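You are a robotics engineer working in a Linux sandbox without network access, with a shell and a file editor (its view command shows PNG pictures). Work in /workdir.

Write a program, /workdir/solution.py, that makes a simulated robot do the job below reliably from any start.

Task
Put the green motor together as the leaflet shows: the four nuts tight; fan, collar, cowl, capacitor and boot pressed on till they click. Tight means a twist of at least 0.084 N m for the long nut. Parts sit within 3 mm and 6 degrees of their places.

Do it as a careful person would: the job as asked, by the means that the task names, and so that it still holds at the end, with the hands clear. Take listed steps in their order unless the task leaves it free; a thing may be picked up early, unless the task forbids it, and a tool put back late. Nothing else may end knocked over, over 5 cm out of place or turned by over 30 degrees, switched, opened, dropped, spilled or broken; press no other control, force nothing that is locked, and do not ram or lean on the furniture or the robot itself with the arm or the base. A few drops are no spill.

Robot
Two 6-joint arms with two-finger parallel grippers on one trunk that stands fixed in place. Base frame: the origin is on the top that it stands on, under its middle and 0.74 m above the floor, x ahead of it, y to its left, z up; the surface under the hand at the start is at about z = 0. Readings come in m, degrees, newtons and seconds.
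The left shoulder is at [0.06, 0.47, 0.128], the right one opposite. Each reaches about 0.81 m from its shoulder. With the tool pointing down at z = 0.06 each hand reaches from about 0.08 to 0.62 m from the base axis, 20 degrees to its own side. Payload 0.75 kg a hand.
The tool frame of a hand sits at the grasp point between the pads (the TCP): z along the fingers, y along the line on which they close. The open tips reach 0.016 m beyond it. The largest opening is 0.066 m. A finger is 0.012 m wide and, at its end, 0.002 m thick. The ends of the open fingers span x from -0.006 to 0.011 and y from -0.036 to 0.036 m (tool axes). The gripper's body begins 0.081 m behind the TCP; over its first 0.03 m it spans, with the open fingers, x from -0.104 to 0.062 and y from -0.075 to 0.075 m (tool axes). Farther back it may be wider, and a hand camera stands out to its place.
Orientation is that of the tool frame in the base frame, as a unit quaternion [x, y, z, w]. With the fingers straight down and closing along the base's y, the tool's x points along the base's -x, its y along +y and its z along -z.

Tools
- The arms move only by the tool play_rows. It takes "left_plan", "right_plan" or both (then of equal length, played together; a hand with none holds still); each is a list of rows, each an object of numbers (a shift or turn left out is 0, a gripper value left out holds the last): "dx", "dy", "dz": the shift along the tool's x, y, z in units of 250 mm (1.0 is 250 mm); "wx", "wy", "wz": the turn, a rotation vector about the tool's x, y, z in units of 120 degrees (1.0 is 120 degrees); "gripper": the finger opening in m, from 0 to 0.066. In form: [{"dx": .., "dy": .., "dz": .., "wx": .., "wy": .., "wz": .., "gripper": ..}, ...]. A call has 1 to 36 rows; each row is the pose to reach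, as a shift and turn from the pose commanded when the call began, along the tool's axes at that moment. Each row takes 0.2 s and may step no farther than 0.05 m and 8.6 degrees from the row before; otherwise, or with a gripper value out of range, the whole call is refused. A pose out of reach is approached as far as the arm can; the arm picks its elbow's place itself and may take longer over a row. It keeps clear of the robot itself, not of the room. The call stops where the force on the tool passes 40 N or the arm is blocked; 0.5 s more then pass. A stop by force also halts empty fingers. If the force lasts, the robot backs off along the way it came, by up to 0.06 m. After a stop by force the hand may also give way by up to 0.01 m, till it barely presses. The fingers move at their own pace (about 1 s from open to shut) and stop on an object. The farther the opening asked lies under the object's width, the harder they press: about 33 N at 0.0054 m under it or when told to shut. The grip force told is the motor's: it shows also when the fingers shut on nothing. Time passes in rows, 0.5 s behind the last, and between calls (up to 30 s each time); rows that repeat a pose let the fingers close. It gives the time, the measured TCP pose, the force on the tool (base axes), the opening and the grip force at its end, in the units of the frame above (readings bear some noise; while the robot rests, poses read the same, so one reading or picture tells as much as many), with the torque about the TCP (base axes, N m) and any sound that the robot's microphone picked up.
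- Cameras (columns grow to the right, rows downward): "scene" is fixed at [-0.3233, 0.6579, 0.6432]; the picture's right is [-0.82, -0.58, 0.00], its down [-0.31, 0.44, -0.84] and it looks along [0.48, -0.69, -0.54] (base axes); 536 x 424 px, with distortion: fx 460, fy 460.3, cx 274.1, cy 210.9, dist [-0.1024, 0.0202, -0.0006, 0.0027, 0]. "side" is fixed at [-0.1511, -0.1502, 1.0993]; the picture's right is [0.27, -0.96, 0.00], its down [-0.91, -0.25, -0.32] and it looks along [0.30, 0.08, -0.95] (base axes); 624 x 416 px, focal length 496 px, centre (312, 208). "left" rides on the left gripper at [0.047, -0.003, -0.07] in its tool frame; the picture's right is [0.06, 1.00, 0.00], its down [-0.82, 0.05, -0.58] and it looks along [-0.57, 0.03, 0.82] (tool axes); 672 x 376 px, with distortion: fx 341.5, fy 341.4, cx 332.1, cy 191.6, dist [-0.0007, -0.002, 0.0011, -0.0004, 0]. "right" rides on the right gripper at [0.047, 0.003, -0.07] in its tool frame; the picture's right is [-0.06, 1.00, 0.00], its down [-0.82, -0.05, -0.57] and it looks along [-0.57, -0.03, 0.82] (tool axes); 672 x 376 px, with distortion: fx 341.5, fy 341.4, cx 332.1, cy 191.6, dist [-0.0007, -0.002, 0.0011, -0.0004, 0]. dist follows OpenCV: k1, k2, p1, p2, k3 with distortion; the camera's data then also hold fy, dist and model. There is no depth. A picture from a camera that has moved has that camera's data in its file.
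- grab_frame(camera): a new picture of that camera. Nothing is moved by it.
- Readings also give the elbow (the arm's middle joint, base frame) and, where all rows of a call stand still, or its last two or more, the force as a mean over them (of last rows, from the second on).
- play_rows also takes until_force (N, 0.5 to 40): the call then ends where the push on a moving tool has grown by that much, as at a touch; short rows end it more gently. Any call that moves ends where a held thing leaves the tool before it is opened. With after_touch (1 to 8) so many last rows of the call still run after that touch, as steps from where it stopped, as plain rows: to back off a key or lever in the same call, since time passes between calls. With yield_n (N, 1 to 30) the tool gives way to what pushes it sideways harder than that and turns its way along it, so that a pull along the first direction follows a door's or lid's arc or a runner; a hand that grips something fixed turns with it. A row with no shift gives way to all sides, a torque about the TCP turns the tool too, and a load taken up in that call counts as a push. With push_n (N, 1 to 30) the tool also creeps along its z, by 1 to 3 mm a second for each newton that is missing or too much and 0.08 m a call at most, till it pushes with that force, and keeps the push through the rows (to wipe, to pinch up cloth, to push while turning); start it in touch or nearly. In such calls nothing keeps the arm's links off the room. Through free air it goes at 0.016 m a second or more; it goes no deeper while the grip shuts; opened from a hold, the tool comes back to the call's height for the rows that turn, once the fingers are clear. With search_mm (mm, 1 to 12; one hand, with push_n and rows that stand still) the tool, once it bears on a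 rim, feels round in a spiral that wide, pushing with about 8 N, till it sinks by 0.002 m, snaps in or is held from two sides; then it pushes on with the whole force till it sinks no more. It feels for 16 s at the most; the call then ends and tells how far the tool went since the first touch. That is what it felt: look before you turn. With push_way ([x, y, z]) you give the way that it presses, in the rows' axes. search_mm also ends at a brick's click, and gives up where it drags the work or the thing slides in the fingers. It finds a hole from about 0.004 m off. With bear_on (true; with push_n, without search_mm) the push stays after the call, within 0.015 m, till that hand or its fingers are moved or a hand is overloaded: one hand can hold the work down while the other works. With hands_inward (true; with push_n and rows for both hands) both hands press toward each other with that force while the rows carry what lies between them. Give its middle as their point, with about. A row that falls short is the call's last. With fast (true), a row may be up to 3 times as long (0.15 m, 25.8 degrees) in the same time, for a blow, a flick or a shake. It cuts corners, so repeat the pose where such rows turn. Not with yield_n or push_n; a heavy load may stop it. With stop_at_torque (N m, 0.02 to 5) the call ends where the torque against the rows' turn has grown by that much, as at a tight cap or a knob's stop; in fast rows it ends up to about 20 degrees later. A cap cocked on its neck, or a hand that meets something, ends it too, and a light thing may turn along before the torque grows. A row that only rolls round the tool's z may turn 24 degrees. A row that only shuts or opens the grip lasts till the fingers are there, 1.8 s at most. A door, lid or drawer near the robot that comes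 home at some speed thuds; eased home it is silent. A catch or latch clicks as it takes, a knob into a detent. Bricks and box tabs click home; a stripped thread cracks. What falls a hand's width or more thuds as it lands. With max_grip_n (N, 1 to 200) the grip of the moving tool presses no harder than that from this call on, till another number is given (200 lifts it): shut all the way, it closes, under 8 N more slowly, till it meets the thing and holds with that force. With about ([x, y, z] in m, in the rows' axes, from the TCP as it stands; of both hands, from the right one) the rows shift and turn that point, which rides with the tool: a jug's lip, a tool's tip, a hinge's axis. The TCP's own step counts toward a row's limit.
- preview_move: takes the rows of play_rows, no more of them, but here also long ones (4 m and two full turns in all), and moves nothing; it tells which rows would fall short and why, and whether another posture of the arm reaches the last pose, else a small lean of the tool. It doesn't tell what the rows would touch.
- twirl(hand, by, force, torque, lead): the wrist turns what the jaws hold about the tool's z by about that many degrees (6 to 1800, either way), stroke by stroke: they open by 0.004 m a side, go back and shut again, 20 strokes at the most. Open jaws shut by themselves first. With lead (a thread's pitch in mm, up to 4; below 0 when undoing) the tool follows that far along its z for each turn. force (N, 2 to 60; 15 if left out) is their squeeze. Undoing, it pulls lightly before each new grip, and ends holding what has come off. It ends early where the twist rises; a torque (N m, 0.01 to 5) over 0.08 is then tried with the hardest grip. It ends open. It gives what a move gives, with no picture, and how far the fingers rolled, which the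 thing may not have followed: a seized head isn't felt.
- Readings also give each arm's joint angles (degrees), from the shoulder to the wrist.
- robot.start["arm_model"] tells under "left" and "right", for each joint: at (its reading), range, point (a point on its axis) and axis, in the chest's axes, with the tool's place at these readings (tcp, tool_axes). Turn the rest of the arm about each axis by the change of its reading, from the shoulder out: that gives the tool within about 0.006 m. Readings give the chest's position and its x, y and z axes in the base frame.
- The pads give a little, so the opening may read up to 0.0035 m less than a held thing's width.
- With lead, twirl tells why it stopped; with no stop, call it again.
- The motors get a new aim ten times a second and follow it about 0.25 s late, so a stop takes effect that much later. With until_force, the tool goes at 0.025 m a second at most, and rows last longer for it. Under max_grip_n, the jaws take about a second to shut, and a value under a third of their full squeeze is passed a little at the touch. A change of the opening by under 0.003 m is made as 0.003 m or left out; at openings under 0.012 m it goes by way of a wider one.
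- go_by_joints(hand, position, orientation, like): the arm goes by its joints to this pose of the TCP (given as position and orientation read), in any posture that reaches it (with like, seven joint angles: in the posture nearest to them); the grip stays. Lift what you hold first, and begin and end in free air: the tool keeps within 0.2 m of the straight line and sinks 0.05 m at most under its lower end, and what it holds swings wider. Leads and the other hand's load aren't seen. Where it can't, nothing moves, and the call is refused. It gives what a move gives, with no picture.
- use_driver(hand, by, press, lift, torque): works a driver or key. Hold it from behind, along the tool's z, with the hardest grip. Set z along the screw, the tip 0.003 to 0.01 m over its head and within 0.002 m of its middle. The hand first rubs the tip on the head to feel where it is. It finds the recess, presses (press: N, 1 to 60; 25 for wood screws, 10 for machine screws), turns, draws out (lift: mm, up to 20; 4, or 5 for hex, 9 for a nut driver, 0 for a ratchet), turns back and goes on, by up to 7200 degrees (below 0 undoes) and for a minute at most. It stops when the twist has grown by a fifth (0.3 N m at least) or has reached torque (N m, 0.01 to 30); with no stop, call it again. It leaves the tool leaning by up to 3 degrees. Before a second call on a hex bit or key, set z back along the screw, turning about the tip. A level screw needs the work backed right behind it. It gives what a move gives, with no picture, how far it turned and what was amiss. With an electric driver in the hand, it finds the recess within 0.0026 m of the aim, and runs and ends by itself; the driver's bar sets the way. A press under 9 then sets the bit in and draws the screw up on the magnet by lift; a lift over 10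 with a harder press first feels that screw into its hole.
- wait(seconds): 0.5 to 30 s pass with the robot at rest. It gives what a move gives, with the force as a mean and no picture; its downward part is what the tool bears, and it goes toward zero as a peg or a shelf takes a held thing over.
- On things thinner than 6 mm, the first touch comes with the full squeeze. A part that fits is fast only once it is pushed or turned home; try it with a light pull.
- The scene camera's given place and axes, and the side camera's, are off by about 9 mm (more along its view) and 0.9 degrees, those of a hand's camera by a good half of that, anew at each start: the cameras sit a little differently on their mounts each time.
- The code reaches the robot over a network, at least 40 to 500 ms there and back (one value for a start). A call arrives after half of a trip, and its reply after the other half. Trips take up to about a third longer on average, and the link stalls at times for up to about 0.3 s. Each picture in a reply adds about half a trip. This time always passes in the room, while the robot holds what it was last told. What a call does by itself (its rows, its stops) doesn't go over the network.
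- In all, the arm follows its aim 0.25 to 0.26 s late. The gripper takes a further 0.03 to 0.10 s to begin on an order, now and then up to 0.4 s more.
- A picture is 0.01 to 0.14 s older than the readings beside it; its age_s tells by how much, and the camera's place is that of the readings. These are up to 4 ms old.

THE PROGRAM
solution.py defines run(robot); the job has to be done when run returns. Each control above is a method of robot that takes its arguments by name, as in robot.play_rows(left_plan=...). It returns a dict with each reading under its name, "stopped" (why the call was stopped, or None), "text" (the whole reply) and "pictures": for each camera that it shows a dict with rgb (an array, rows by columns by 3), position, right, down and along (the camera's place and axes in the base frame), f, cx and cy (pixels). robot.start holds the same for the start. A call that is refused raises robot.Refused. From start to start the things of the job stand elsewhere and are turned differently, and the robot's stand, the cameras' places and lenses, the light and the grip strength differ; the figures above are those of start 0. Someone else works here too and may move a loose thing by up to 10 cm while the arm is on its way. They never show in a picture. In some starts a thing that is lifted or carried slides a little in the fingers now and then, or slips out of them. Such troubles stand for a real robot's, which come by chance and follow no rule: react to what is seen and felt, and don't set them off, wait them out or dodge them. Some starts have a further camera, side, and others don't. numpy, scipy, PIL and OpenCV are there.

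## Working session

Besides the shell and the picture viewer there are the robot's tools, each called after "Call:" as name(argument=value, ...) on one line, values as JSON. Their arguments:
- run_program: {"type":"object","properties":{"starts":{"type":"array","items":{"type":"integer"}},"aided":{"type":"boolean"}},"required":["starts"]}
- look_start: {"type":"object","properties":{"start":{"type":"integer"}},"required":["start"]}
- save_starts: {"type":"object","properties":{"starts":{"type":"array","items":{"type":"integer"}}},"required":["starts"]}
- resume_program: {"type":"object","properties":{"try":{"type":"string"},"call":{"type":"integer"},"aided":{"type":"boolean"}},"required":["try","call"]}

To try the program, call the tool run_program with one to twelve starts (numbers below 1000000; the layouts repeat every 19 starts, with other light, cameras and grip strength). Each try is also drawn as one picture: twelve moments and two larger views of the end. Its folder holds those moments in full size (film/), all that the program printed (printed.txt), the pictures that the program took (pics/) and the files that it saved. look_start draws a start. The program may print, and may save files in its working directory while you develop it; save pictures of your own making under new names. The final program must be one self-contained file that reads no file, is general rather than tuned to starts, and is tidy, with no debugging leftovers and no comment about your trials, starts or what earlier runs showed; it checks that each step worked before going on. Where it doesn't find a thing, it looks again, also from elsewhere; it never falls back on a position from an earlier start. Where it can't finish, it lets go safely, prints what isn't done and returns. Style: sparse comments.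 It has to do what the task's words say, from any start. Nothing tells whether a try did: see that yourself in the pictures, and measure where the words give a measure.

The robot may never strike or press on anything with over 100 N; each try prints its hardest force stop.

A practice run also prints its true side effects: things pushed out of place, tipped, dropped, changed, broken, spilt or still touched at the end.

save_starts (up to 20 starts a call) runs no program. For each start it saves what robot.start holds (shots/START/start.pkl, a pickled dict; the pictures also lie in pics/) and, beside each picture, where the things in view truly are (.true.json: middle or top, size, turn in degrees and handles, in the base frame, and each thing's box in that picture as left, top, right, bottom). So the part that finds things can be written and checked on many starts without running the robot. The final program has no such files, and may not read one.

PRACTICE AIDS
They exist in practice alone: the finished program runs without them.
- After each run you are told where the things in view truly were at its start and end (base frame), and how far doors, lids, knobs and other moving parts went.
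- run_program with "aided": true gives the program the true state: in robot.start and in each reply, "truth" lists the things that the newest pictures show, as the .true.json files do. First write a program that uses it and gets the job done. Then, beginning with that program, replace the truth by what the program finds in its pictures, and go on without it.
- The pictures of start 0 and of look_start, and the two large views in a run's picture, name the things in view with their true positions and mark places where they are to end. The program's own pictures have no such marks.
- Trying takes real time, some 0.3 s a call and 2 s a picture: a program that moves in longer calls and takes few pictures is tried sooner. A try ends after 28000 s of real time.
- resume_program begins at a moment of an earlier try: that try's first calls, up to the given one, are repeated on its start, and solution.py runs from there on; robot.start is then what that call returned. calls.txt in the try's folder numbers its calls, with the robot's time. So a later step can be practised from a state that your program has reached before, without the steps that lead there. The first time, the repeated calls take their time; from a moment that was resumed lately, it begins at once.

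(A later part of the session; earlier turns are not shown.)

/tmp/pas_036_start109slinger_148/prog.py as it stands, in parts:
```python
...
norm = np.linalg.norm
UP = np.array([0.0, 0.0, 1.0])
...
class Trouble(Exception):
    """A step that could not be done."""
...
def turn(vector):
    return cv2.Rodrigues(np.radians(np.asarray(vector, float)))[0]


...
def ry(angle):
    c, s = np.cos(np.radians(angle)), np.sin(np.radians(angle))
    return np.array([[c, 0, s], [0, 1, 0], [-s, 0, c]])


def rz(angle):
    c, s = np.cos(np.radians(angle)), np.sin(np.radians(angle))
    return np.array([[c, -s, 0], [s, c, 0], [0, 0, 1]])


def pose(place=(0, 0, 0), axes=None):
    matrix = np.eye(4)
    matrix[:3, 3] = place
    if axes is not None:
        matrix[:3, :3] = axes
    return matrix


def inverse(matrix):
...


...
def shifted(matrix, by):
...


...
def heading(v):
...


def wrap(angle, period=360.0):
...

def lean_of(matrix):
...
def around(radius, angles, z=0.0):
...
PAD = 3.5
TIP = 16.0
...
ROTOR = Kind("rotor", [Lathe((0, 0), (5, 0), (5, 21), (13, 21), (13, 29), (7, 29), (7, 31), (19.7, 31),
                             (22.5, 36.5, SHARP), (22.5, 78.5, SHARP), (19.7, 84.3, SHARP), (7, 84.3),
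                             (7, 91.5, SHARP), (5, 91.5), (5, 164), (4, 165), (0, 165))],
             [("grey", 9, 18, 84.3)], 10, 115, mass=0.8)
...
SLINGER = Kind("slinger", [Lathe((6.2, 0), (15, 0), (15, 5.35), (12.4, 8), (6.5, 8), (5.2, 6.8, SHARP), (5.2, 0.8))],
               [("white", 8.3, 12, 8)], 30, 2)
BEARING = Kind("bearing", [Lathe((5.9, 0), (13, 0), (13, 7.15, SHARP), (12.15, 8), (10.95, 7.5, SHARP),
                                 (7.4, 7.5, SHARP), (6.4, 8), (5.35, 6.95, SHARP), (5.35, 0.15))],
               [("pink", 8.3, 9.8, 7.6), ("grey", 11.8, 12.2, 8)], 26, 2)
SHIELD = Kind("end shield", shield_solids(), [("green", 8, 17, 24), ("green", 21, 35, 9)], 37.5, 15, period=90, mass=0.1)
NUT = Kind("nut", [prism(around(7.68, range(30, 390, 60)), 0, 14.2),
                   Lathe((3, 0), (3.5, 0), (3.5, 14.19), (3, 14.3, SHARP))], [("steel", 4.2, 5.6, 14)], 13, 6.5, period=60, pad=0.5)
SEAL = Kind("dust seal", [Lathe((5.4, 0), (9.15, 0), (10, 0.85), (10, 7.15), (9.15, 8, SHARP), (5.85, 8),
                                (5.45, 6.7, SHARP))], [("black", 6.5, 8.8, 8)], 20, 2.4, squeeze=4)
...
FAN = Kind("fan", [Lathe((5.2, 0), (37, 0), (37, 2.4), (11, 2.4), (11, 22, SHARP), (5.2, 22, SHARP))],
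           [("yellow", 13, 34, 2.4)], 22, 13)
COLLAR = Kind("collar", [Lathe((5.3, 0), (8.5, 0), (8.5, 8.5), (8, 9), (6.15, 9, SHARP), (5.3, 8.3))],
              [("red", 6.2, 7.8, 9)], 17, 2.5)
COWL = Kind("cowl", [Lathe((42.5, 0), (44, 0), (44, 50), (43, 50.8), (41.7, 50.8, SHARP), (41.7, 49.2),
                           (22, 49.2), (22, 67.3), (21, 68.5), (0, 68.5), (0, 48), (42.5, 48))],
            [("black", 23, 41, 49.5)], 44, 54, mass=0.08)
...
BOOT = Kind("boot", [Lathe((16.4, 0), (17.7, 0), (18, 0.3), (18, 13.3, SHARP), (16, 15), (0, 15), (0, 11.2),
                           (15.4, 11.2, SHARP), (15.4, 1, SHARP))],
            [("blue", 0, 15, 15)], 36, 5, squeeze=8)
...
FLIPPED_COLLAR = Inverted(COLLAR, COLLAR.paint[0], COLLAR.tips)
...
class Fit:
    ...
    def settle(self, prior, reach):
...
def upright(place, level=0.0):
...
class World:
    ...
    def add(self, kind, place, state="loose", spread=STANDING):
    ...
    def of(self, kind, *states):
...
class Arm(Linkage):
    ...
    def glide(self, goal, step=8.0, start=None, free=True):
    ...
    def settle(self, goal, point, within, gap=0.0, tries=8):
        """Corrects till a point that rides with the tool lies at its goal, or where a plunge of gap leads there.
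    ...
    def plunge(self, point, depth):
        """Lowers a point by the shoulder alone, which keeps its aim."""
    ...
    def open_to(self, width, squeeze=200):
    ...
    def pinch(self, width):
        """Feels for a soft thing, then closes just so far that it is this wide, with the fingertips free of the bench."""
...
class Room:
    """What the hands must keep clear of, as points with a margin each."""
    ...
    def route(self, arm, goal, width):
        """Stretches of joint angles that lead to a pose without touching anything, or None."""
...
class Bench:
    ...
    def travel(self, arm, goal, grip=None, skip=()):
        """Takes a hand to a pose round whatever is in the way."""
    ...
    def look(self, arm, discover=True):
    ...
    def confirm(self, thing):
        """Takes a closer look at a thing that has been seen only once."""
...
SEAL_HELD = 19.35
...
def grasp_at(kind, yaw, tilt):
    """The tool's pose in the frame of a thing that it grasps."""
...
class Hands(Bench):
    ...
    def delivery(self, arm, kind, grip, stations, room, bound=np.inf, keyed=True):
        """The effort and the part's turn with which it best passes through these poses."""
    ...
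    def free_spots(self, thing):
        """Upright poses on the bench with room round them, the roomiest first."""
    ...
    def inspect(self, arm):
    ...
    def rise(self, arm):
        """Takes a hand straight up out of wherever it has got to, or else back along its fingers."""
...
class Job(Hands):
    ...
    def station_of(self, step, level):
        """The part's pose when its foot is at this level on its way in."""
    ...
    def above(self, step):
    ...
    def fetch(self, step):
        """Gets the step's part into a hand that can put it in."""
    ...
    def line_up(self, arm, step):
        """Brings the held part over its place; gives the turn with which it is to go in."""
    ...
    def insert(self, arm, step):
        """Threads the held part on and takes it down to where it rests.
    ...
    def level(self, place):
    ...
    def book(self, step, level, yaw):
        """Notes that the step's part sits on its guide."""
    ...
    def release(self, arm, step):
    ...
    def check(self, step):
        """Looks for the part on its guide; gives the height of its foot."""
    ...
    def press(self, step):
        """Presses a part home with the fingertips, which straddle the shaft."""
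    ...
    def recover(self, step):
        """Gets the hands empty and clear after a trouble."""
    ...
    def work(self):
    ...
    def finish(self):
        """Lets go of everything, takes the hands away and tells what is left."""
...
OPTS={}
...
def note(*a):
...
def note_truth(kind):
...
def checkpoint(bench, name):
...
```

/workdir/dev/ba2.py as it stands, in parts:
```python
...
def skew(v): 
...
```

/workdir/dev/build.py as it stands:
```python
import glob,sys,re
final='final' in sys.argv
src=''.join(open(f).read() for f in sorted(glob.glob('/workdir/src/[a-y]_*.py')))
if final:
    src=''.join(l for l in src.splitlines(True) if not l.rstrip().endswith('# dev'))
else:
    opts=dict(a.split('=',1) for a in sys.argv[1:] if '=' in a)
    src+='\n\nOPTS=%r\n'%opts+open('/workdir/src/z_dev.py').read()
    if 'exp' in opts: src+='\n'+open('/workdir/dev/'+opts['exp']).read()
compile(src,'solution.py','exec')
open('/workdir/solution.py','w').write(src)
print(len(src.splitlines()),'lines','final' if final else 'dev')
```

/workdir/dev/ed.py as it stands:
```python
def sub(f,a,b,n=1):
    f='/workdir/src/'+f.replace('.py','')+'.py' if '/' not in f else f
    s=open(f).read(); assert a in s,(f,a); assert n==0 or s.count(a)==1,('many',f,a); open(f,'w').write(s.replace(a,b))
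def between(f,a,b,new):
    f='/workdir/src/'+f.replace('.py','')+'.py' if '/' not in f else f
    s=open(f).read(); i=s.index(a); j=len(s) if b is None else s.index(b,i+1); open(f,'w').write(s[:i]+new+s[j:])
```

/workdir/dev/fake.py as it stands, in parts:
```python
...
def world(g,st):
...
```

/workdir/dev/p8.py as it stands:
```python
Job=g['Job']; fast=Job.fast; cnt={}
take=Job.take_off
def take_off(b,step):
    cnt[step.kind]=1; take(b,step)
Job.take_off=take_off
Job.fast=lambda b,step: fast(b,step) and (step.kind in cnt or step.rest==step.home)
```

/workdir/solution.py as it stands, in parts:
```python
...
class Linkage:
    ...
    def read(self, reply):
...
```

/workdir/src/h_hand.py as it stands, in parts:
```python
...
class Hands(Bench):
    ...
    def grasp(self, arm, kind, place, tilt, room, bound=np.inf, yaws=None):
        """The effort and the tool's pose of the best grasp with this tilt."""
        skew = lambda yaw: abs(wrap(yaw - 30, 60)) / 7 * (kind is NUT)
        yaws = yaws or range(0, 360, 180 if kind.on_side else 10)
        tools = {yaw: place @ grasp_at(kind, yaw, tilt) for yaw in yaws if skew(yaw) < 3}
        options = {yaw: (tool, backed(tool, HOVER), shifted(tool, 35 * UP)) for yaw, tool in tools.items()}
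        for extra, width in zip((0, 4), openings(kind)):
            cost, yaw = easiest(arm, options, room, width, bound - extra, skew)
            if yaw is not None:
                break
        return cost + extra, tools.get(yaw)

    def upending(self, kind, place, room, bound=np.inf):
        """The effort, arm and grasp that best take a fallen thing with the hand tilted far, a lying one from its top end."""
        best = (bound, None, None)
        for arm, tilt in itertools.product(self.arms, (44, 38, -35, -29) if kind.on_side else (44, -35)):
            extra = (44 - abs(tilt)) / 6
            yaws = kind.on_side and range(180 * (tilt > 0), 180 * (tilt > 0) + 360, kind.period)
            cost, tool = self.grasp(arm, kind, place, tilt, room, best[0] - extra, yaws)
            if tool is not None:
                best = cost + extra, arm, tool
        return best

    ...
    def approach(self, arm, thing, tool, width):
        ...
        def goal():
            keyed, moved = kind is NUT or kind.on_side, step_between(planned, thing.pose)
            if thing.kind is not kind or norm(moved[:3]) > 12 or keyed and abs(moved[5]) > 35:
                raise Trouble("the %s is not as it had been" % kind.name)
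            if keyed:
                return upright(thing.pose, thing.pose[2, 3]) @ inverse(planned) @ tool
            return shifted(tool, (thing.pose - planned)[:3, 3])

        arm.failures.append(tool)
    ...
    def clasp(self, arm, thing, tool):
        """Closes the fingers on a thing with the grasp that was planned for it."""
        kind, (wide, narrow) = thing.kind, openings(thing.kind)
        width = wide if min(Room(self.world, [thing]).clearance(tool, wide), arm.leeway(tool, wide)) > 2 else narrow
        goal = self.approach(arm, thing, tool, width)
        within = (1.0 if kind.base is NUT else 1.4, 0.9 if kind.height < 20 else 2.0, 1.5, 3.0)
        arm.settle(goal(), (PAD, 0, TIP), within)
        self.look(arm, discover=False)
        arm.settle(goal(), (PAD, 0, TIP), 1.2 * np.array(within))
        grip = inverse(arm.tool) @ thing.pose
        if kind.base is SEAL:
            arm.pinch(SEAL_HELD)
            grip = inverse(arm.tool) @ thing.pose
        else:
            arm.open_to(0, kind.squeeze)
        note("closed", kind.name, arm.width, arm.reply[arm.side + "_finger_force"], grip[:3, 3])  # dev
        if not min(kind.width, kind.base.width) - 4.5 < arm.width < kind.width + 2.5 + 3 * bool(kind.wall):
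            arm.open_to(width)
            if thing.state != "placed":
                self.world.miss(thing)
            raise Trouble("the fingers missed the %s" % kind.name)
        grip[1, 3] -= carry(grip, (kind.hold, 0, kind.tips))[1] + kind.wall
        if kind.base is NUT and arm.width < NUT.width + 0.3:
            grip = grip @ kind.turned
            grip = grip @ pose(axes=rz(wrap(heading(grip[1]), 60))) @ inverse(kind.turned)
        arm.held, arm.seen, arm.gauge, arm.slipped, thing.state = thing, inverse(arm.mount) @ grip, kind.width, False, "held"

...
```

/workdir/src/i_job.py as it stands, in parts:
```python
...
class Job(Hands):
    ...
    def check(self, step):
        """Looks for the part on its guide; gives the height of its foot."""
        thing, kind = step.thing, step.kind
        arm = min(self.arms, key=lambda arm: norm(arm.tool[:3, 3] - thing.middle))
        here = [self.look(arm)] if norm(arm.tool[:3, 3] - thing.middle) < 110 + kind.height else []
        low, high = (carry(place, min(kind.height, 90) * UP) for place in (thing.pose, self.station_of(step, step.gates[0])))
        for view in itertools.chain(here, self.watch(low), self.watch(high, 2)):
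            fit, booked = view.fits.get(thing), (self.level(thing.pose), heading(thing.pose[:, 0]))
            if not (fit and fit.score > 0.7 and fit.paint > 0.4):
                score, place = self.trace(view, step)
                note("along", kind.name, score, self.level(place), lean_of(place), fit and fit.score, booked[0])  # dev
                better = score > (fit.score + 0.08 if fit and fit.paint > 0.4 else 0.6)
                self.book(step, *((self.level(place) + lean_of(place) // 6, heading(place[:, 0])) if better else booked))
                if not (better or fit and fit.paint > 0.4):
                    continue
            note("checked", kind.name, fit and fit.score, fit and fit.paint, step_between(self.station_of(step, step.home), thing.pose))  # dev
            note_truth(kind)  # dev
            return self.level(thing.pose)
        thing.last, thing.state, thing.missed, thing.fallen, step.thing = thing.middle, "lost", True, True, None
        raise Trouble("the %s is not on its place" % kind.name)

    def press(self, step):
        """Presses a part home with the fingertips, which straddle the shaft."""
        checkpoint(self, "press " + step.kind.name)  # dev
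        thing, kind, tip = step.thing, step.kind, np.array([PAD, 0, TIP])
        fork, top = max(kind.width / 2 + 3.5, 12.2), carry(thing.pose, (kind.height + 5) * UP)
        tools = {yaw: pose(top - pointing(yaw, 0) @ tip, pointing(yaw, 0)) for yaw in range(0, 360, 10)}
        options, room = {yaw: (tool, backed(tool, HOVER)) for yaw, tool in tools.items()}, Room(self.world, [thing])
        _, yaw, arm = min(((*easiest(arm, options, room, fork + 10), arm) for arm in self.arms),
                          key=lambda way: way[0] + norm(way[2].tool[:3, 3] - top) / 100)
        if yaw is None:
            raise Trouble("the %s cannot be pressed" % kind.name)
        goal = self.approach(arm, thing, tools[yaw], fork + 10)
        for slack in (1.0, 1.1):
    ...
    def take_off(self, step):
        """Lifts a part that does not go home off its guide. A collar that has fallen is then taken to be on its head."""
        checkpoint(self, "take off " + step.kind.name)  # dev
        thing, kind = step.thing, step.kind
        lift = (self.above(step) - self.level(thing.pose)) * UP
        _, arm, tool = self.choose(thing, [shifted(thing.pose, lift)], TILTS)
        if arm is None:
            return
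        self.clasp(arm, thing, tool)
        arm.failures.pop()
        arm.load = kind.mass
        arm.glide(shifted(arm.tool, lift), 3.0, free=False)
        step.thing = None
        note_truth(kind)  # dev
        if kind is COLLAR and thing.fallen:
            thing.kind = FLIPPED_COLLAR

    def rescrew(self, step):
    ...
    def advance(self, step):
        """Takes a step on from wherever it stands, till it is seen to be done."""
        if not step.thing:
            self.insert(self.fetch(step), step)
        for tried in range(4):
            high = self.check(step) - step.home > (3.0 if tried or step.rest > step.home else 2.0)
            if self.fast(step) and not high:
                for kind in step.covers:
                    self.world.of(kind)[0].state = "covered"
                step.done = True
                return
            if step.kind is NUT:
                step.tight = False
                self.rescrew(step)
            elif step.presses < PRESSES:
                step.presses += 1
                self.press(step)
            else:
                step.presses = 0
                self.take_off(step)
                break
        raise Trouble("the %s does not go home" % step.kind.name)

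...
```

```bash
cd /workdir; export OMP_NUM_THREADS=1 OPENBLAS_NUM_THREADS=1; python - <<'E'
import sys; sys.path.insert(0,'dev')
from ed import *
sub('h_hand','''            if keyed:
                return upright(thing.pose, thing.pose[2, 3]) @ inverse(planned) @ tool
            return shifted(tool, (thing.pose - planned)[:3, 3])
''','''            return thing.pose @ inverse(planned) @ tool if keyed else shifted(tool, (thing.pose - planned)[:3, 3])
''')
sub('h_hand','''        skew = lambda yaw: abs(wrap(yaw - 30, 60)) / 7 * (kind is NUT)
        yaws = yaws or range(0, 360, 180 if kind.on_side else 10)
        tools = {yaw: place @ grasp_at(kind, yaw, tilt) for yaw in yaws if skew(yaw) < 3}
''','''        skew = lambda yaw: abs(wrap(yaw - 30, 60)) / 7 * (kind is NUT) + 10 * abs(place[2, :3] @ rz(yaw)[:, 1])
        yaws, raised = yaws or range(0, 360, 180 if kind.on_side else 10), 1.5 * (place[2, 3] > 1 and kind.tips < 4)
        tools = {yaw: shifted(place, raised * UP) @ grasp_at(kind, yaw, tilt) for yaw in yaws if skew(yaw) < 3}
''')
sub('h_hand','''        for arm, tilt in itertools.product(self.arms, (44, 38, -35, -29) if kind.on_side else (44, -35)):
            extra = (44 - abs(tilt)) / 6
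''','''        tilts = (44, 38, -35, -29) + (20, 5) * (kind.base is ROTOR) if kind.on_side else (44, -35)
        for arm, tilt in itertools.product(self.arms, tilts):
            extra = (44 - abs(tilt)) / 6
''')
sub('h_hand','''        if kind.base is SEAL:
            arm.pinch(SEAL_HELD)
            grip = inverse(arm.tool) @ thing.pose
        else:
            arm.open_to(0, kind.squeeze)
''','''        if kind.base is not SEAL:
            arm.open_to(0, kind.squeeze)
        elif thing.state == "placed":
            arm.open_to(SEAL_HELD - 1.5)
        else:
            arm.pinch(SEAL_HELD)
            grip = inverse(arm.tool) @ thing.pose
''')
sub('i_job','''                self.book(step, *((self.level(place) + lean_of(place) // 6, heading(place[:, 0])) if better else booked))
                if not (better or fit and fit.paint > 0.4):
''','''                self.book(step, *((self.level(place), heading(place[:, 0])) if better else booked))
                if better and lean_of(place) > 6:
                    thing.pose = place
                if not (better or fit and fit.paint > 0.4):
''')
sub('i_job','''            return self.level(thing.pose)
''','''            return self.level(thing.pose) + lean_of(thing.pose) // 6
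''')
sub('i_job','''        """Looks for the part on its guide; gives the height of its foot."""''','''        """Looks for the part on its guide; gives the height of its foot, a little more if it is cocked."""''')
sub('i_job','''    def press(self, step):
        """Presses a part home with the fingertips, which straddle the shaft."""
        checkpoint(self, "press " + step.kind.name)  # dev
        thing, kind, tip = step.thing, step.kind, np.array([PAD, 0, TIP])
''','''    def press(self, step, seen):
        """Presses a part home from this level with the fingertips, which straddle the shaft."""
        checkpoint(self, "press " + step.kind.name)  # dev
        thing, kind, tip = step.thing, step.kind, np.array([PAD, 0, TIP])
        if lean_of(thing.pose) > 6:
            self.book(step, seen, heading(thing.pose[:, 0]))
''')
sub('i_job','''            high = self.check(step) - step.home > (3.0 if tried or step.rest > step.home else 2.0)
''','''            level = self.check(step)
            high = level - step.home > (3.0 if tried or step.rest > step.home else 2.0)
''')
sub('i_job','self.press(step)\n','self.press(step, level)\n')
sub('i_job','''        step.thing = None
        note_truth(kind)  # dev
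        if kind is COLLAR and thing.fallen:
''','''        step.thing = None
        self.inspect(arm)
        note_truth(kind)  # dev
        if kind is COLLAR and thing.fallen:
''')
E
cat > dev/x10.py <<'E'
SEARCHES = 2
def _cock(b, arm, step, rng, by, depth, tilt=0):
    kind, yaw = step.kind, b.line_up(arm, step)
    way = rng.uniform(0, 360); off = around(by, way); gate = step.gates[0]
    tool = lambda level: shifted(b.station_of(step, level), off) @ pose(axes=turn(around(tilt, way + 90)) @ rz(yaw)) @ inverse(arm.grip)
    arm.glide(tool(b.above(step))); b.left.clicks = b.right.clicks = 0
    arm.glide(tool(gate + 9), 6.0); b.look(arm, discover=False)
    arm.glide(tool(gate + 4.5), 2.5)
    contact = arm.grip[:3, 3]
    for _ in range(2):
        arm.settle(tool(gate - 2), contact, (0.5, 1.6, 1.2, 5), 6.0); b.look(arm, discover=False)
    arm.plunge(contact, b.level(arm.tool @ arm.grip) - gate + depth)
    step.thing, step.presses = arm.held, 0
    b.release(arm, step); b.rise(arm); note('COCKED', kind.name, off)
def _drop(b, arm, spots, tilt=0):
    kind, room = arm.held.kind, Room(b.world)
    for spot in spots:
        spot = spot @ pose(axes=ry(tilt))
        yaw = b.delivery(arm, kind, arm.grip, [spot, shifted(spot, 30 * UP)], room, keyed=False)[1]
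        if yaw is None: continue
        tool = spot @ pose(axes=rz(yaw)) @ inverse(arm.grip)
        if room.route(arm, shifted(tool, 30 * UP), arm.width): break
    else: return note('NO DROP')
    b.travel(arm, shifted(tool, 30 * UP)); b.look(arm); arm.glide(tool, 4.0)
    thing, arm.held = arm.held, None
    arm.open_to(66 if kind is ROTOR else kind.width + 8); arm.held, arm.slipped = thing, True
    note('DROPPED', kind.name, spot[:3, 3]); raise Trouble('dropped by the test')
def _patch(mode):
    rng = np.random.default_rng(mode); insert, fetch, first = Job.insert, Job.fetch, set()
    def _insert(b, arm, step):
        kind, H = step.kind, b.housing.pose
        if (kind, 'drop') not in first:
            first.add((kind, 'drop'))
            if kind is ROTOR and mode in (105, 107, 109):
                spots = sorted(b.free_spots(arm.held), key=lambda s: -s[0] + norm(s[1][:2, 3] - (150, 0)) / 20)
                tree = cKDTree(Room(b.world).points[:, :2])
                far = lambda s, a: min(tree.query(s[:2, 3] + around(r, a)[:2])[0] for r in (50, 100, 150))
                spots = [shifted(s, 2.5 * UP) @ pose(axes=rz(max(range(0, 360, 30), key=lambda a: far(s, a)))) for _, s in spots[:60:2]]
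                _drop(b, arm, spots, 0 if mode == 105 else 12)
            if kind is SLINGER and mode == 104: _drop(b, arm, [H @ pose(axes=rz(a)) @ pose((72, y, 12)) for y in (40, -40, 0) for a in range(0, 360, 90)])
            if kind is BEARING and mode == 106: _drop(b, arm, [H @ pose(axes=rz(a)) @ pose((69, 54, 17)) for a in range(0, 360, 90)])
            if kind is SEAL and mode == 108: _drop(b, arm, [H @ pose(around(31, a, 124)) for a in range(0, 360, 45)])
        if kind in first: return insert(b, arm, step)
        first.add(kind)
        if kind is SEAL: _cock(b, arm, step, rng, 1.6, 2.0)
        elif kind is BOOT: _cock(b, arm, step, rng, *{104: (1.6, 3), 106: (2.2, 4)}.get(mode, (1.5, 3, 12)))
        else: insert(b, arm, step)
    def _fetch(b, step):
        if step.kind is COLLAR and 'flip' not in first:
            first.add('flip'); t = b.world.of(COLLAR)[0]
            if t.glimpse is not None: b.confirm(t)
            t.kind, t.fallen = FLIPPED_COLLAR, True
        return fetch(b, step)
    Job.insert, Job.fetch = _insert, _fetch
def experiment(b):
    table = {104: 0.3175, 105: 0.2927, 106: 0.3742, 107: 0.327, 108: 0.3125, 109: 0.3075}
    mode = int(OPTS.get('mode', min(table, key=lambda k: abs(table[k] - b.robot.start['left_position'][0]))))
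    note('mode', mode); _patch(mode)
    for s in b.steps: s.done |= s.kind in (COWL, NUT) or mode in (105, 107, 109) and s.kind is not ROTOR
    while True:
        try: b.work(); break
        except b.troubles as t:
            step = next(s for s in b.steps if not s.done); note('TROUBLE GAVE UP', step.kind.name, t); step.done = True
            with suppress(*b.troubles): b.recover(step)
            for s in b.steps:
                if step.kind in (ROTOR, SLINGER, SHIELD, SEAL, FAN) and s.guide == 'shaft': s.done = True
    b.finish()
E
cat dev/fake.py | head -90
```

```text
"""fake.py START...: runs the sources on a kinematic stand-in with perfect sight, to test planning and control flow."""
import sys,pickle,glob,json,time
sys.path.insert(0,'/workdir/dev')
from replay import program
import numpy as np
LEAF={}
def world(g,st):
    K={'cleaned rotor':'ROTOR','white grease slinger':'SLINGER','sealed motor bearing':'BEARING','green end shield':'SHIELD','black dust seal':'SEAL','brass spacer':'SPACER','long nut':'NUT','yellow cooling fan':'FAN','red fan collar':'COLLAR','black fan cowl':'COWL','white motor capacitor':'CAPACITOR','blue capacitor boot':'BOOT'}
    out=[];leaf=None
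    for f in glob.glob(f'/workdir/shots/{st}/pics/*.true.json'):
        for t in json.load(open(f))['things']:
            if 'leaflet' in t['name']: leaf=t
            if t['name'] in K and not any(k is g[K[t['name']]] and abs(p[0,3]-1000*t['centre'][0])+abs(p[1,3]-1000*t['centre'][1])<2 for k,p in out):
                out.append((g[K[t['name']]],g['pose']([1000*t['centre'][0],1000*t['centre'][1],1000*t['foot_top_z'][0]],g['rz'](t['yaw']+90))))
    return out,leaf
class Fake:
    class Refused(Exception): pass
    def __init__(s,g,st):
        s.g=g; s.start=pickle.load(open(f'/workdir/shots/{st}/start.pkl','rb')); s.d={k:v for k,v in s.start.items() if k!='pictures'}
        s.ch={n:g['Chain'](1000*np.array(s.start['chest position'])+(60,470*w,0),n=='left') for n,w in (('left',1),('right',-1))}
        s.q={n:np.delete(np.array(s.start[n+'_joint angles'],float),2) for n in s.ch}; s.c={n:s.q[n].copy() for n in s.ch}; s.t=0; s.rng=np.random.default_rng(st); s.bench=None
    def move(s,n,c):
        g=s.g; s.c[n]=c; m=s.ch[n].moments(c); rest=c+g['SAG']*m; play=(g['PLAY']+g['PLAY_UNDER_LOAD']*abs(m))*(1+0.15*s.rng.normal(size=6))
        s.q[n]=np.clip(s.q[n],rest-play,rest+play)
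    def reply(s,dt):
        s.t+=dt; d=s.d; d['clock']=s.t; d['stopped']=None; d['text']=''
        for n in s.ch: d[n+'_position']=(s.ch[n].tool(s.q[n])[:3,3]/1000).round(4).tolist(); d[n+'_joint angles']=np.insert(s.q[n],2,0).round(1).tolist()
        return dict(d)
    def play_rows(s,**kw):
        g=s.g
        for n in s.ch:
            rows=kw.get(n+'_plan')
            if rows:
                assert 1<=len(rows)<=36; T=s.ch[n].tool(s.c[n]); last=T
                for r in rows:
                    P=g['nudged'](T,np.array([r[k] for k in ('dx','dy','dz','wx','wy','wz')])*np.repeat([250,120],3)); e=g['step_between'](last,P); last=P
                    assert np.linalg.norm(e[:3])<50 and np.linalg.norm(e[3:])<8.6 or np.abs(e[:5]).max()<1e-4 and abs(e[5])<24,('row too long',e)
                    s.move(n,s.ch[n].joints(P))
                    if 'gripper' in r:
                        w=1000*r['gripper']; tip=g['carry'](s.ch[n].tool(s.q[n]),(0,0,16))
                        for t in s.bench.world.things:
                            if t.kind.width and (t.state=='held' or t.state in('loose','placed') and np.linalg.norm(g['carry'](t.pose,(t.kind.hold,0,t.kind.tips))-tip)<10+t.kind.wall): w=max(w,t.kind.width-0.7)
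                        s.d[n+'_grip_width']=w/1000; s.d[n+'_finger_force']=2*(w-1000*r['gripper'])
                dt=0.5+0.2*len(rows); side=n
        d=s.reply(dt); d[side+'_torque']=[0,0,0.2]; d[side+'_contact_force']=[0,0,0]; rows=kw[side+'_plan']; d['heard']='snap' if len(rows)==6 and np.allclose([rows[-1][k] for k in ('dx','dy','dz')],[rows[-2][k] for k in ('dx','dy','dz')]) else None
        if 'stop_at_torque' in kw:
            s.n=getattr(s,'n',0)+1
            if s.n%3==0: d['stopped']='torque'; s.c[side]=s.q[side].copy()
        return d
    def preview_move(s,**kw):
        n=list(kw)[0][:-5]; g=s.g; r=kw[n+'_plan'][-1]; P=g['nudged'](s.ch[n].tool(s.c[n]),np.array([r[k] for k in ('dx','dy','dz','wx','wy','wz')])*np.repeat([250,120],3))
        R=lambda p: np.linalg.norm((p-s.ch[n].shoulder)[:2])
        return {'text':'fall short row 10 (row 10: body; short by 0.02 m' if R(P[:3,3])<112 or R(g['carry'](P,(0,0,-200)))<157 else 'ok'}
    def go_by_joints(s,hand,position,orientation):
        s.move(hand,s.ch[hand].joints(s.g['pose'](1000*np.array(position),s.g['Rotation'].from_quat(orientation).as_matrix()))); return s.reply(0.8)
    def twirl(s,hand,**kw):
        d=s.reply(20); d['stopped']='tight'; return d
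    def wait(s,seconds): return s.reply(seconds)
def attempt(st,opts={}):
    g=program(opts,f'/tmp/fake{st}'); R=Fake(g,st); things,leaf=world(g,st); pose,rz=g['pose'],g['rz']; Job=g['Job']
    class Sight:
        gripped=True
        def __init__(s,b): s.fits={t:type('F',(),dict(score=0.9,paint=1,merit=1.1)) for t in b.world.things}
    def survey(b):
        R.bench=b; W=b.world
        for a in b.arms:
            a.mount=pose((47,0,-70),np.array([[0,1,0],[-0.82,0,-0.57],[-0.57,0,0.82]]).T); a.mount[:3,:3]=g['Rotation'].from_matrix(a.mount[:3,:3]).as_matrix(); a.sync()
            a.follow(a.paced(np.linspace(a.joints,a.home,30)),66)
        def put(k,p): W.put(W.of(k,'lost')[0],k,p)
        for k,p in things: put(k,p)
        r=W.of(g['ROTOR'])[0].pose[:3,3]; put(g['BLOCK'],pose(r*[1,1,0])); b.housing=W.add(g['HOUSING'],pose(r*[1,1,0]+(-40,-175,0)),'fixed')
        b.cup=W.add(g['CUP'],b.housing.pose@pose((0,-73,0)),'fixed')
        if leaf: W.add(g['LEAFLET'],pose((1000*leaf['centre'][0],1000*leaf['centre'][1],0),rz(leaf['yaw']+90))@pose((-97,0,0)),'fixed')
        for t in W.things:
            if t.state=='lost':
                sp=[p for gap,p in b.free_spots(t) if p[0,3]<20 and (60<p[1,3]<300 if t.kind.name in('nut','bearing','slinger') else -300<p[1,3]<-60)]; put(t.kind,sp[R.rng.integers(len(sp))])
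        b.lens={a.side:g['View'](R.start['pictures'][a.side]) for a in b.arms}
    Job.survey=survey; Job.look=lambda b,arm,**kw: Sight(b); g['checkpoint']=lambda b,n: g['note']('=====',n)
    if 'patch' in opts: exec(open('/workdir/dev/'+opts['patch']).read(),dict(g=g,R=R,np=np))
    t0=time.time(); g['run'](R); L=open(f'/tmp/fake{st}/log.txt').read().splitlines()
    print(st,'calls',g['DEV']['calls'],'sim %.0f cpu %.0f'%(R.t,time.time()-t0),' '.join('%s:%s%.0f/%.1f'%(l.split(' plan ')[1].split()[0][:4],'L' if ' left ' in l else 'R',float(l.split('tilt ')[1].split()[0]),float(l.replace('right','left').split(' left ')[1].split()[0])) if ' plan ' in l else l.split('] ')[1][:44*('TROUB' in l)+5].upper() for l in L if ' plan ' in l or '] relay' in l or '] drag' in l or 'TROUBLE' in l),flush=True)
if __name__=='__main__':
    for st in [a for a in sys.argv[1:] if '=' not in a]: attempt(int(st),dict(a.split('=') for a in sys.argv[1:] if '=' in a))
```

```bash
cd /workdir; export OMP_NUM_THREADS=1 OPENBLAS_NUM_THREADS=1; (timeout 400 python dev/fake.py 6 2>&1 | tail -3) & (timeout 400 python dev/fake.py 7 exp=x10.py mode=107 2>&1 | tail -3; grep -h "DROP\|TROUBLE\|Error" /tmp/fake7/log.txt | head; timeout 300 python dev/fake.py 8 exp=x10.py mode=108 patch=p8.py 2>&1 | tail -3;  grep -h "DROP\|TROUBLE\|Error" /tmp/fake8/log.txt | head); wait
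```

```text
AttributeError: 'Sight' object has no attribute 'camera'

7 calls 17 sim 34 cpu 5 roto:R20/1.7 TROUBLE DROPPED BY THE TEST 
[12 25s] DROPPED rotor [ 315.  -210.     2.5]
[12 25s] TROUBLE dropped by the test 
AttributeError: 'Sight' object has no attribute 'camera'
AttributeError: 'Sight' object has no attribute 'camera'

8 calls 111 sim 157 cpu 18 roto:L10/0.4 slin:L30/9.1 bear:L10/4.2 end:L0/2.7 dust:R0/3.0 TROUBLE DROPPED BY THE TEST 
[106 148s] DROPPED dust seal [171. -20. 124.]
[106 148s] TROUBLE dropped by the test 
AttributeError: 'Sight' object has no attribute 'camera'
The motor is put together.
6 calls 439 sim 556 cpu 48 roto:L10/0.9 slin:L30/11.1 bear:L20/6.3 end:L10/3.5 nut:L0/3.7 nut:L0/4.8 nut:L0/3.9 RELAY nut:R0/3.9 dust:R0/3.8 spac:R0/3.1 fan:R0/1.9 coll:R0/3.0 cowl:R0/0.8 capa:R20/2.2 boot:R0/3.7
```

```bash
cd /workdir; rm -rf /tmp/src_037; cp -r src /tmp/src_037; python dev/build.py exp=x10.py; python -c "import ast;ast.parse(open('solution.py').read())"
```

```text
2792 lines dev
```

Call:
run_program(starts=[104,106,108,105,107,109], aided=true)

```text
start 104: the program ran to its end; ended at 547 s after 201 calls; force stops 0; side effects: none; picture: runs/037_start104/film.png
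truly, at the start (base frame, m): cleaned rotor middle [0.18, 0.155, 0.091], turned -90.0 degrees; white grease slinger middle [0.2, 0.068, 0.004], turned -100.0 degrees; sealed motor bearing middle [0.135, 0.103, 0.004], turned -84.0 degrees; green end shield middle [0.159, 0.262, 0.012], turned -124.0 degrees; black dust seal middle [-0.024, -0.075, 0.004], turned -67.0 degrees; long nut middle [0.074, 0.098, 0.007], turned -64.0 degrees; long nut middle [-0.028, 0.164, 0.007], turned -60.0 degrees; long nut middle [-0.005, 0.13, 0.007], turned -103.0 degrees; long nut middle [0.067, 0.308, 0.007], turned -77.0 degrees; yellow cooling fan middle [0.133, -0.156, 0.011], turned -64.0 degrees; red fan collar middle [0.054, -0.206, 0.005], turned -57.0 degrees; black fan cowl middle [0.214, -0.313, 0.034], turned -67.0 degrees; white motor capacitor middle [0.243, -0.172, 0.028], turned -83.0 degrees; blue capacitor boot middle [0.001, -0.26, 0.008], turned -81.0 degrees; stripped grey stator middle [0.51, 0.44, 0.024], turned -70.0 degrees; winding wire coil middle [0.5, -0.4, 0.009], turned -70.0 degrees
truly, at the end (base frame, m): cleaned rotor middle [0.14, -0.02, 0.097], turned -99.0 degrees; white grease slinger middle [0.268, -0.05, 0.004], turned 117.0 degrees; sealed motor bearing middle [0.135, 0.103, 0.004], turned -84.0 degrees; green end shield middle [0.159, 0.262, 0.012], turned -124.0 degrees; black dust seal middle [-0.024, -0.075, 0.004], turned -67.0 degrees; long nut middle [0.074, 0.098, 0.007], turned -64.0 degrees; long nut middle [-0.028, 0.164, 0.007], turned -60.0 degrees; long nut middle [-0.005, 0.13, 0.007], turned -103.0 degrees; long nut middle [0.067, 0.308, 0.007], turned -77.0 degrees; yellow cooling fan middle [0.133, -0.156, 0.011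], turned -64.0 degrees; red fan collar middle [0.054, -0.206, 0.005], turned -57.0 degrees; black fan cowl middle [0.214, -0.313, 0.034], turned -67.0 degrees; white motor capacitor middle [0.14, -0.094, 0.082], turned -63.0 degrees; blue capacitor boot middle [0.14, -0.094, 0.107], turned -112.0 degrees; motor leaflet middle [0.407, 0.092, 0.133], turned -95.0 degrees; winding wire coil middle [0.5, -0.4, 0.009], turned -70.0 degrees
The motor is put together.

start 106: the program ran to its end; ended at 1311 s after 1166 calls; force stops 2, the hardest at 40 N; side effects: none; picture: runs/037_start106/film.png
truly, at the start (base frame, m): cleaned rotor middle [0.18, 0.155, 0.091], turned -90.0 degrees; white grease slinger middle [0.022, 0.137, 0.004], turned -82.0 degrees; sealed motor bearing middle [-0.059, 0.143, 0.004], turned -118.0 degrees; green end shield middle [0.293, 0.247, 0.012], turned -100.0 degrees; black dust seal middle [-0.071, -0.07, 0.004], turned -57.0 degrees; brass spacer middle [0.096, -0.234, 0.004], turned -94.0 degrees; long nut middle [-0.034, 0.268, 0.007], turned -70.0 degrees; long nut middle [0.138, 0.232, 0.007], turned -70.0 degrees; long nut middle [0.119, 0.326, 0.007], turned -51.0 degrees; yellow cooling fan middle [0.018, -0.11, 0.011], turned -63.0 degrees; red fan collar middle [-0.074, -0.256, 0.005], turned -69.0 degrees; black fan cowl middle [0.204, -0.323, 0.034], turned -74.0 degrees; white motor capacitor middle [0.237, -0.133, 0.028], turned -98.0 degrees; blue capacitor boot middle [0.219, -0.205, 0.008], turned -120.0 degrees; stripped grey stator middle [0.51, 0.44, 0.024], turned -70.0 degrees; winding wire coil middle [0.5, -0.4, 0.009], turned -70.0 degrees
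truly, at the end (base frame, m): cleaned rotor middle [0.14, -0.02, 0.097], turned -96.0 degrees; white grease slinger middle [0.14, -0.02, 0.11], turned -133.0 degrees; sealed motor bearing middle [0.14, -0.02, 0.118], turned -63.0 degrees; green end shield middle [0.14, -0.02, 0.118], turned -180.0 degrees; black dust seal middle [0.14, -0.02, 0.134], turned 145.0 degrees; long nut middle [0.184, 0.101, 0.007], turned -101.0 degrees; long nut middle [-0.034, 0.268, 0.007], turned -70.0 degrees; long nut middle [0.138, 0.232, 0.007], turned -70.0 degrees; long nut middle [0.119, 0.326, 0.007], turned -51.0 degrees; yellow cooling fan middle [0.14, -0.02, 0.158], turned -94.0 degrees; red fan collar middle [0.14, -0.02, 0.173], turned 75.0 degrees; black fan cowl middle [0.204, -0.323, 0.034], turned -74.0 degrees; white motor capacitor middle [0.14, -0.094, 0.082], turned -78.0 degrees; blue capacitor boot middle [0.14, -0.094, 0.107], turned -103.0 degrees; winding wire coil middle [0.5, -0.4, 0.009], turned -70.0 degrees; stripped grey stator middle [0.51, 0.44, 0.024], turned -70.0 degrees
The motor is put together.

start 108: the program ran to its end; ended at 1840 s after 845 calls; force stops 0; side effects: none; picture: runs/037_start108/film.png
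truly, at the start (base frame, m): cleaned rotor middle [0.18, 0.155, 0.091], turned -90.0 degrees; white grease slinger middle [0.098, 0.148, 0.004], turned -126.0 degrees; sealed motor bearing middle [-0.017, 0.143, 0.004], turned -55.0 degrees; green end shield middle [0.199, 0.322, 0.012], turned -85.0 degrees; black dust seal middle [0.106, -0.261, 0.004], turned -95.0 degrees; brass spacer middle [-0.048, -0.131, 0.004], turned -57.0 degrees; long nut middle [0.025, 0.169, 0.007], turned -113.0 degrees; long nut middle [0.19, 0.225, 0.007], turned -71.0 degrees; long nut middle [0.105, 0.272, 0.007], turned -68.0 degrees; long nut middle [0.029, 0.249, 0.007], turned -121.0 degrees; yellow cooling fan middle [0.079, -0.153, 0.011], turned -70.0 degrees; red fan collar middle [-0.045, -0.288, 0.005], turned -122.0 degrees; black fan cowl middle [0.223, -0.376, 0.034], turned -73.0 degrees; white motor capacitor middle [0.181, -0.147, 0.028], turned -105.0 degrees; blue capacitor boot middle [0.009, -0.253, 0.008], turned -99.0 degrees; stripped grey stator middle [0.51, 0.44, 0.024], turned -70.0 degrees
truly, at the end (base frame, m): cleaned rotor middle [0.14, -0.02, 0.097], turned -100.0 degrees; white grease slinger middle [0.14, -0.02, 0.11], turned 174.0 degrees; sealed motor bearing middle [0.14, -0.02, 0.118], turned 5.0 degrees; green end shield middle [0.14, -0.02, 0.118], turned -90.0 degrees; black dust seal middle [0.14, -0.02, 0.134], turned 92.0 degrees; long nut middle [0.025, 0.169, 0.007], turned -113.0 degrees; long nut middle [0.19, 0.225, 0.007], turned -71.0 degrees; long nut middle [0.105, 0.272, 0.007], turned -68.0 degrees; long nut middle [0.029, 0.249, 0.007], turned -121.0 degrees; yellow cooling fan middle [0.14, -0.02, 0.158], turned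 -114.0 degrees; red fan collar middle [0.14, -0.02, 0.173], turned -156.0 degrees; black fan cowl middle [0.223, -0.376, 0.034], turned -73.0 degrees; white motor capacitor middle [0.14, -0.094, 0.082], turned 18.0 degrees; blue capacitor boot middle [0.14, -0.094, 0.107], turned -115.0 degrees; winding wire coil middle [0.5, -0.4, 0.009], turned -70.0 degrees; stripped grey stator middle [0.51, 0.44, 0.024], turned -70.0 degrees
The motor is put together.

start 105: the program ran to its end; ended at 247 s after 86 calls; force stops 0; side effects: none; picture: runs/037_start105/film.png
truly, at the start (base frame, m): cleaned rotor middle [0.23, 0.105, 0.091], turned -90.0 degrees; white grease slinger middle [0.171, 0.098, 0.004], turned -102.0 degrees; sealed motor bearing middle [0.109, -0.009, 0.004], turned -121.0 degrees; green end shield middle [0.219, 0.274, 0.012], turned -79.0 degrees; black dust seal middle [0.046, -0.109, 0.004], turned -53.0 degrees; brass spacer middle [-0.004, -0.231, 0.004], turned -92.0 degrees; long nut middle [0.035, 0.114, 0.007], turned -119.0 degrees; long nut middle [0.001, 0.161, 0.007], turned -117.0 degrees; long nut middle [0.144, 0.147, 0.007], turned -123.0 degrees; long nut middle [0.001, 0.255, 0.007], turned -71.0 degrees; yellow cooling fan middle [0.217, -0.244, 0.011], turned -79.0 degrees; red fan collar middle [0.007, -0.322, 0.005], turned -70.0 degrees; black fan cowl middle [0.306, -0.397, 0.034], turned -80.0 degrees; white motor capacitor middle [0.125, -0.187, 0.028], turned -60.0 degrees; blue capacitor boot middle [0.172, -0.331, 0.008], turned -61.0 degrees; motor leaflet middle [0.498, -0.151, 0.133], turned -92.0 degrees
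truly, at the end (base frame, m): cleaned rotor middle [0.19, -0.07, 0.097], turned -90.0 degrees; white grease slinger middle [0.171, 0.098, 0.004], turned -102.0 degrees; sealed motor bearing middle [0.109, -0.009, 0.004], turned -121.0 degrees; green end shield middle [0.219, 0.274, 0.012], turned -79.0 degrees; black dust seal middle [0.046, -0.109, 0.004], turned -53.0 degrees; brass spacer middle [-0.004, -0.231, 0.004], turned -92.0 degrees; long nut middle [0.035, 0.114, 0.007], turned -119.0 degrees; long nut middle [0.001, 0.161, 0.007], turned -117.0 degrees; long nut middle [0.144, 0.147, 0.007], turned -123.0 degrees; long nut middle [0.001, 0.255, 0.007], turned -71.0 degrees; yellow cooling fan middle [0.217, -0.244, 0.011], turned -79.0 degrees; red fan collar middle [0.007, -0.322, 0.005], turned -70.0 degrees; black fan cowl middle [0.306, -0.397, 0.034], turned -80.0 degrees; white motor capacitor middle [0.125, -0.187, 0.028], turned -60.0 degrees; blue capacitor boot middle [0.172, -0.331, 0.008], turned -61.0 degrees; motor leaflet middle [0.498, -0.151, 0.133], turned -92.0 degrees
The motor is put together.

start 107: the program ran to its end; ended at 592 s after 132 calls; force stops 0; side effects: mot rotor on the floor; picture: runs/037_start107/film.png
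truly, at the start (base frame, m): cleaned rotor middle [0.18, 0.155, 0.091], turned -90.0 degrees; white grease slinger middle [0.095, 0.072, 0.004], turned -105.0 degrees; sealed motor bearing middle [0.038, 0.093, 0.004], turned -99.0 degrees; green end shield middle [0.178, 0.283, 0.012], turned -103.0 degrees; black dust seal middle [-0.052, -0.091, 0.004], turned -81.0 degrees; brass spacer middle [-0.012, -0.108, 0.004], turned -76.0 degrees; long nut middle [0.08, 0.234, 0.007], turned -91.0 degrees; long nut middle [0.079, 0.313, 0.007], turned -69.0 degrees; long nut middle [-0.07, 0.167, 0.007], turned -57.0 degrees; long nut middle [0.023, 0.187, 0.007], turned -69.0 degrees; yellow cooling fan middle [0.194, -0.149, 0.011], turned -79.0 degrees; red fan collar middle [0.022, -0.342, 0.005], turned -122.0 degrees; black fan cowl middle [0.302, -0.263, 0.034], turned -92.0 degrees; white motor capacitor middle [0.1, -0.119, 0.028], turned -74.0 degrees; blue capacitor boot middle [0.124, -0.258, 0.008], turned -92.0 degrees; motor leaflet middle [0.413, 0.107, 0.133], turned -79.0 degrees
truly, at the end (base frame, m): cleaned rotor middle [-0.054, 0.303, -0.718], turned -96.0 degrees; white grease slinger middle [0.095, 0.072, 0.004], turned -105.0 degrees; sealed motor bearing middle [0.038, 0.093, 0.004], turned -99.0 degrees; green end shield middle [0.178, 0.283, 0.012], turned -103.0 degrees; black dust seal middle [-0.052, -0.091, 0.004], turned -81.0 degrees; brass spacer middle [-0.012, -0.108, 0.004], turned -76.0 degrees; long nut middle [0.08, 0.234, 0.007], turned -91.0 degrees; long nut middle [0.079, 0.313, 0.007], turned -69.0 degrees; long nut middle [-0.07, 0.167, 0.007], turned -57.0 degrees; long nut middle [0.023, 0.187, 0.007], turned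 -69.0 degrees; yellow cooling fan middle [0.194, -0.149, 0.011], turned -79.0 degrees; red fan collar middle [0.022, -0.342, 0.005], turned -122.0 degrees; black fan cowl middle [0.302, -0.263, 0.034], turned -92.0 degrees; white motor capacitor middle [0.1, -0.119, 0.028], turned -74.0 degrees; blue capacitor boot middle [0.124, -0.258, 0.008], turned -92.0 degrees; motor leaflet middle [0.413, 0.107, 0.133], turned -79.0 degrees
The motor is put together.

start 109: the program ran to its end; ended at 241 s after 86 calls; force stops 0; side effects: mot nut3 on the floor; picture: runs/037_start109/film.png
truly, at the start (base frame, m): cleaned rotor middle [0.18, 0.155, 0.091], turned -90.0 degrees; white grease slinger middle [0.047, 0.105, 0.004], turned -70.0 degrees; sealed motor bearing middle [-0.053, 0.078, 0.004], turned -80.0 degrees; green end shield middle [0.194, 0.26, 0.012], turned -89.0 degrees; black dust seal middle [-0.004, -0.108, 0.004], turned -87.0 degrees; brass spacer middle [-0.07, -0.236, 0.004], turned -73.0 degrees; long nut middle [0.12, 0.091, 0.007], turned -74.0 degrees; long nut middle [0.031, 0.176, 0.007], turned -122.0 degrees; long nut middle [-0.041, 0.141, 0.007], turned -87.0 degrees; long nut middle [0.011, 0.255, 0.007], turned -92.0 degrees; yellow cooling fan middle [0.12, -0.192, 0.011], turned -70.0 degrees; black fan cowl middle [0.311, -0.332, 0.034], turned -80.0 degrees; white motor capacitor middle [0.203, -0.146, 0.028], turned -93.0 degrees; blue capacitor boot middle [0.179, -0.286, 0.008], turned -120.0 degrees; motor leaflet middle [0.418, 0.097, 0.133], turned -81.0 degrees; winding wire coil middle [0.5, -0.4, 0.009], turned -70.0 degrees
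truly, at the end (base frame, m): cleaned rotor middle [0.14, -0.02, 0.097], turned 112.0 degrees; white grease slinger middle [0.047, 0.105, 0.004], turned -70.0 degrees; sealed motor bearing middle [-0.053, 0.078, 0.004], turned -80.0 degrees; green end shield middle [0.194, 0.26, 0.012], turned -89.0 degrees; black dust seal middle [-0.004, -0.108, 0.004], turned -87.0 degrees; brass spacer middle [-0.07, -0.236, 0.004], turned -73.0 degrees; long nut middle [0.12, 0.091, 0.007], turned -74.0 degrees; long nut middle [0.031, 0.176, 0.007], turned -122.0 degrees; long nut middle [-0.041, 0.141, 0.007], turned -87.0 degrees; yellow cooling fan middle [0.12, -0.192, 0.011], turned -70.0 degrees; black fan cowl middle [0.311, -0.332, 0.034], turned -80.0 degrees; white motor capacitor middle [0.203, -0.146, 0.028], turned -93.0 degrees; blue capacitor boot middle [0.179, -0.286, 0.008], turned -120.0 degrees; motor leaflet middle [0.418, 0.097, 0.133], turned -81.0 degrees; winding wire coil middle [0.5, -0.4, 0.009], turned -70.0 degrees; stripped grey stator middle [0.51, 0.44, 0.024], turned -70.0 degrees
The motor is put together.
```

```bash
cd /workdir; for s in 104 105 107 109; do echo "== $s"; grep -E "TROUBLE|DROPPED|found (rotor|slinger)|dismissed (rotor|slinger)|stand up|set down|COCKED|checked|along|relay|drag|END|Error" runs/037_start$s/log.txt | cut -c1-170 | head -40; done
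```

```text
== 104
[26 54s] found slinger Kind [200.13  66.75   0.  ] 0.17 0.0 0.78 1.0
[66 187s] checked rotor 0.79 1.0 [-0.55 -0.35  0.35  0.05  0.41 79.86]
[81 229s] DROPPED slinger [209.77  17.26  12.11]
[81 229s] TROUBLE dropped by the test 
[88 251s] TROUBLE the slinger was not where it had been 
[94 306s] found slinger Inverted [264.59 -52.49   0.  ] 0.04 0.0 0.84 1.0
[99 349s] TROUBLE the slinger is out of reach 
[100 373s] TROUBLE the slinger is out of reach 
[100 373s] TROUBLE the slinger is out of reach 
[100 373s] TROUBLE the slinger is out of reach 
[100 373s] TROUBLE the slinger is out of reach 
[100 373s] TROUBLE the slinger is out of reach 
[100 373s] TROUBLE the slinger is out of reach 
[100 373s] TROUBLE the slinger is out of reach 
[100 373s] TROUBLE the slinger is out of reach 
[100 373s] TROUBLE the slinger is out of reach 
[100 373s] TROUBLE the slinger is out of reach 
[100 373s] TROUBLE the slinger is out of reach 
[100 373s] TROUBLE GAVE UP slinger the slinger is out of reach
[131 439s] checked capacitor 0.95 1.0 [ 0.12 -0.09  5.72 -0.54  0.08 20.04]
[150 468s] checked capacitor 0.94 1.0 [-0.03 -0.28 -0.43  0.1  -0.   20.03]
[178 503s] COCKED boot [ 0.85 -1.36  0.  ]
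[179 503s] along boot 0.97 103.16 16.98 None 100.54
[179 503s] checked boot None None [  2.68   0.36   4.12  14.63  -8.8  -25.67]
[200 542s] checked boot 0.91 1.0 [  0.28   0.03  -0.24   0.26   0.2  -26.59]
[201 546s] END cpu 425 real 1693
== 105
[26 57s] found slinger Kind [162.75 101.19   0.  ] 0.07 0.0 0.73 0.97
[54 175s] DROPPED rotor [ 315.  -195.     2.5]
[54 175s] TROUBLE dropped by the test 
[85 241s] checked rotor 0.71 1.0 [-0.34  0.14  0.03  0.36  0.1  -0.01]
[86 247s] END cpu 101 real 653
== 107
[26 50s] found slinger Kind [94.22 76.7   0.  ] 0.07 0.0 0.79 1.0
[43 118s] DROPPED rotor [-15.  285.    2.5]
[43 118s] TROUBLE dropped by the test 
[81 333s] TROUBLE the rotor was not found 
[85 349s] along rotor 0.17 62.81 8.9 None 14.0
[87 359s] along rotor 0.15 60.24 15.64 None 14.0
[89 368s] along rotor 0.25 30.12 3.44 None 14.0
[91 374s] along rotor 0.0 22.48 2.34 None 14.0
[93 382s] along rotor 0.14 69.2 12.49 None 14.0
[93 382s] TROUBLE the rotor is not on its place 
[130 581s] TROUBLE the rotor was not found 
[130 581s] TROUBLE GAVE UP rotor the rotor was not found
[132 592s] END cpu 358 real 1540
== 109
[26 51s] found slinger Kind [ 47.34 107.47   0.  ] 0.03 0.0 0.77 1.0
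[49 143s] DROPPED rotor [ 60.  270.    2.5]
[49 143s] TROUBLE dropped by the test 
[53 148s] found rotor Lying [ -7.21 241.27   0.34] -160.3 0.6 0.63 0.99
[57 164s] stand up rotor Lying left 1.95 44.32 [131.21  25.02 107.54 -20.09  88.37 159.18]
[83 222s] along rotor 0.12 58.69 22.64 None 14.0
[85 234s] checked rotor 0.72 1.0 [-0.19  0.27  0.59  0.1   0.18 99.99]
[86 241s] END cpu 105 real 676
```

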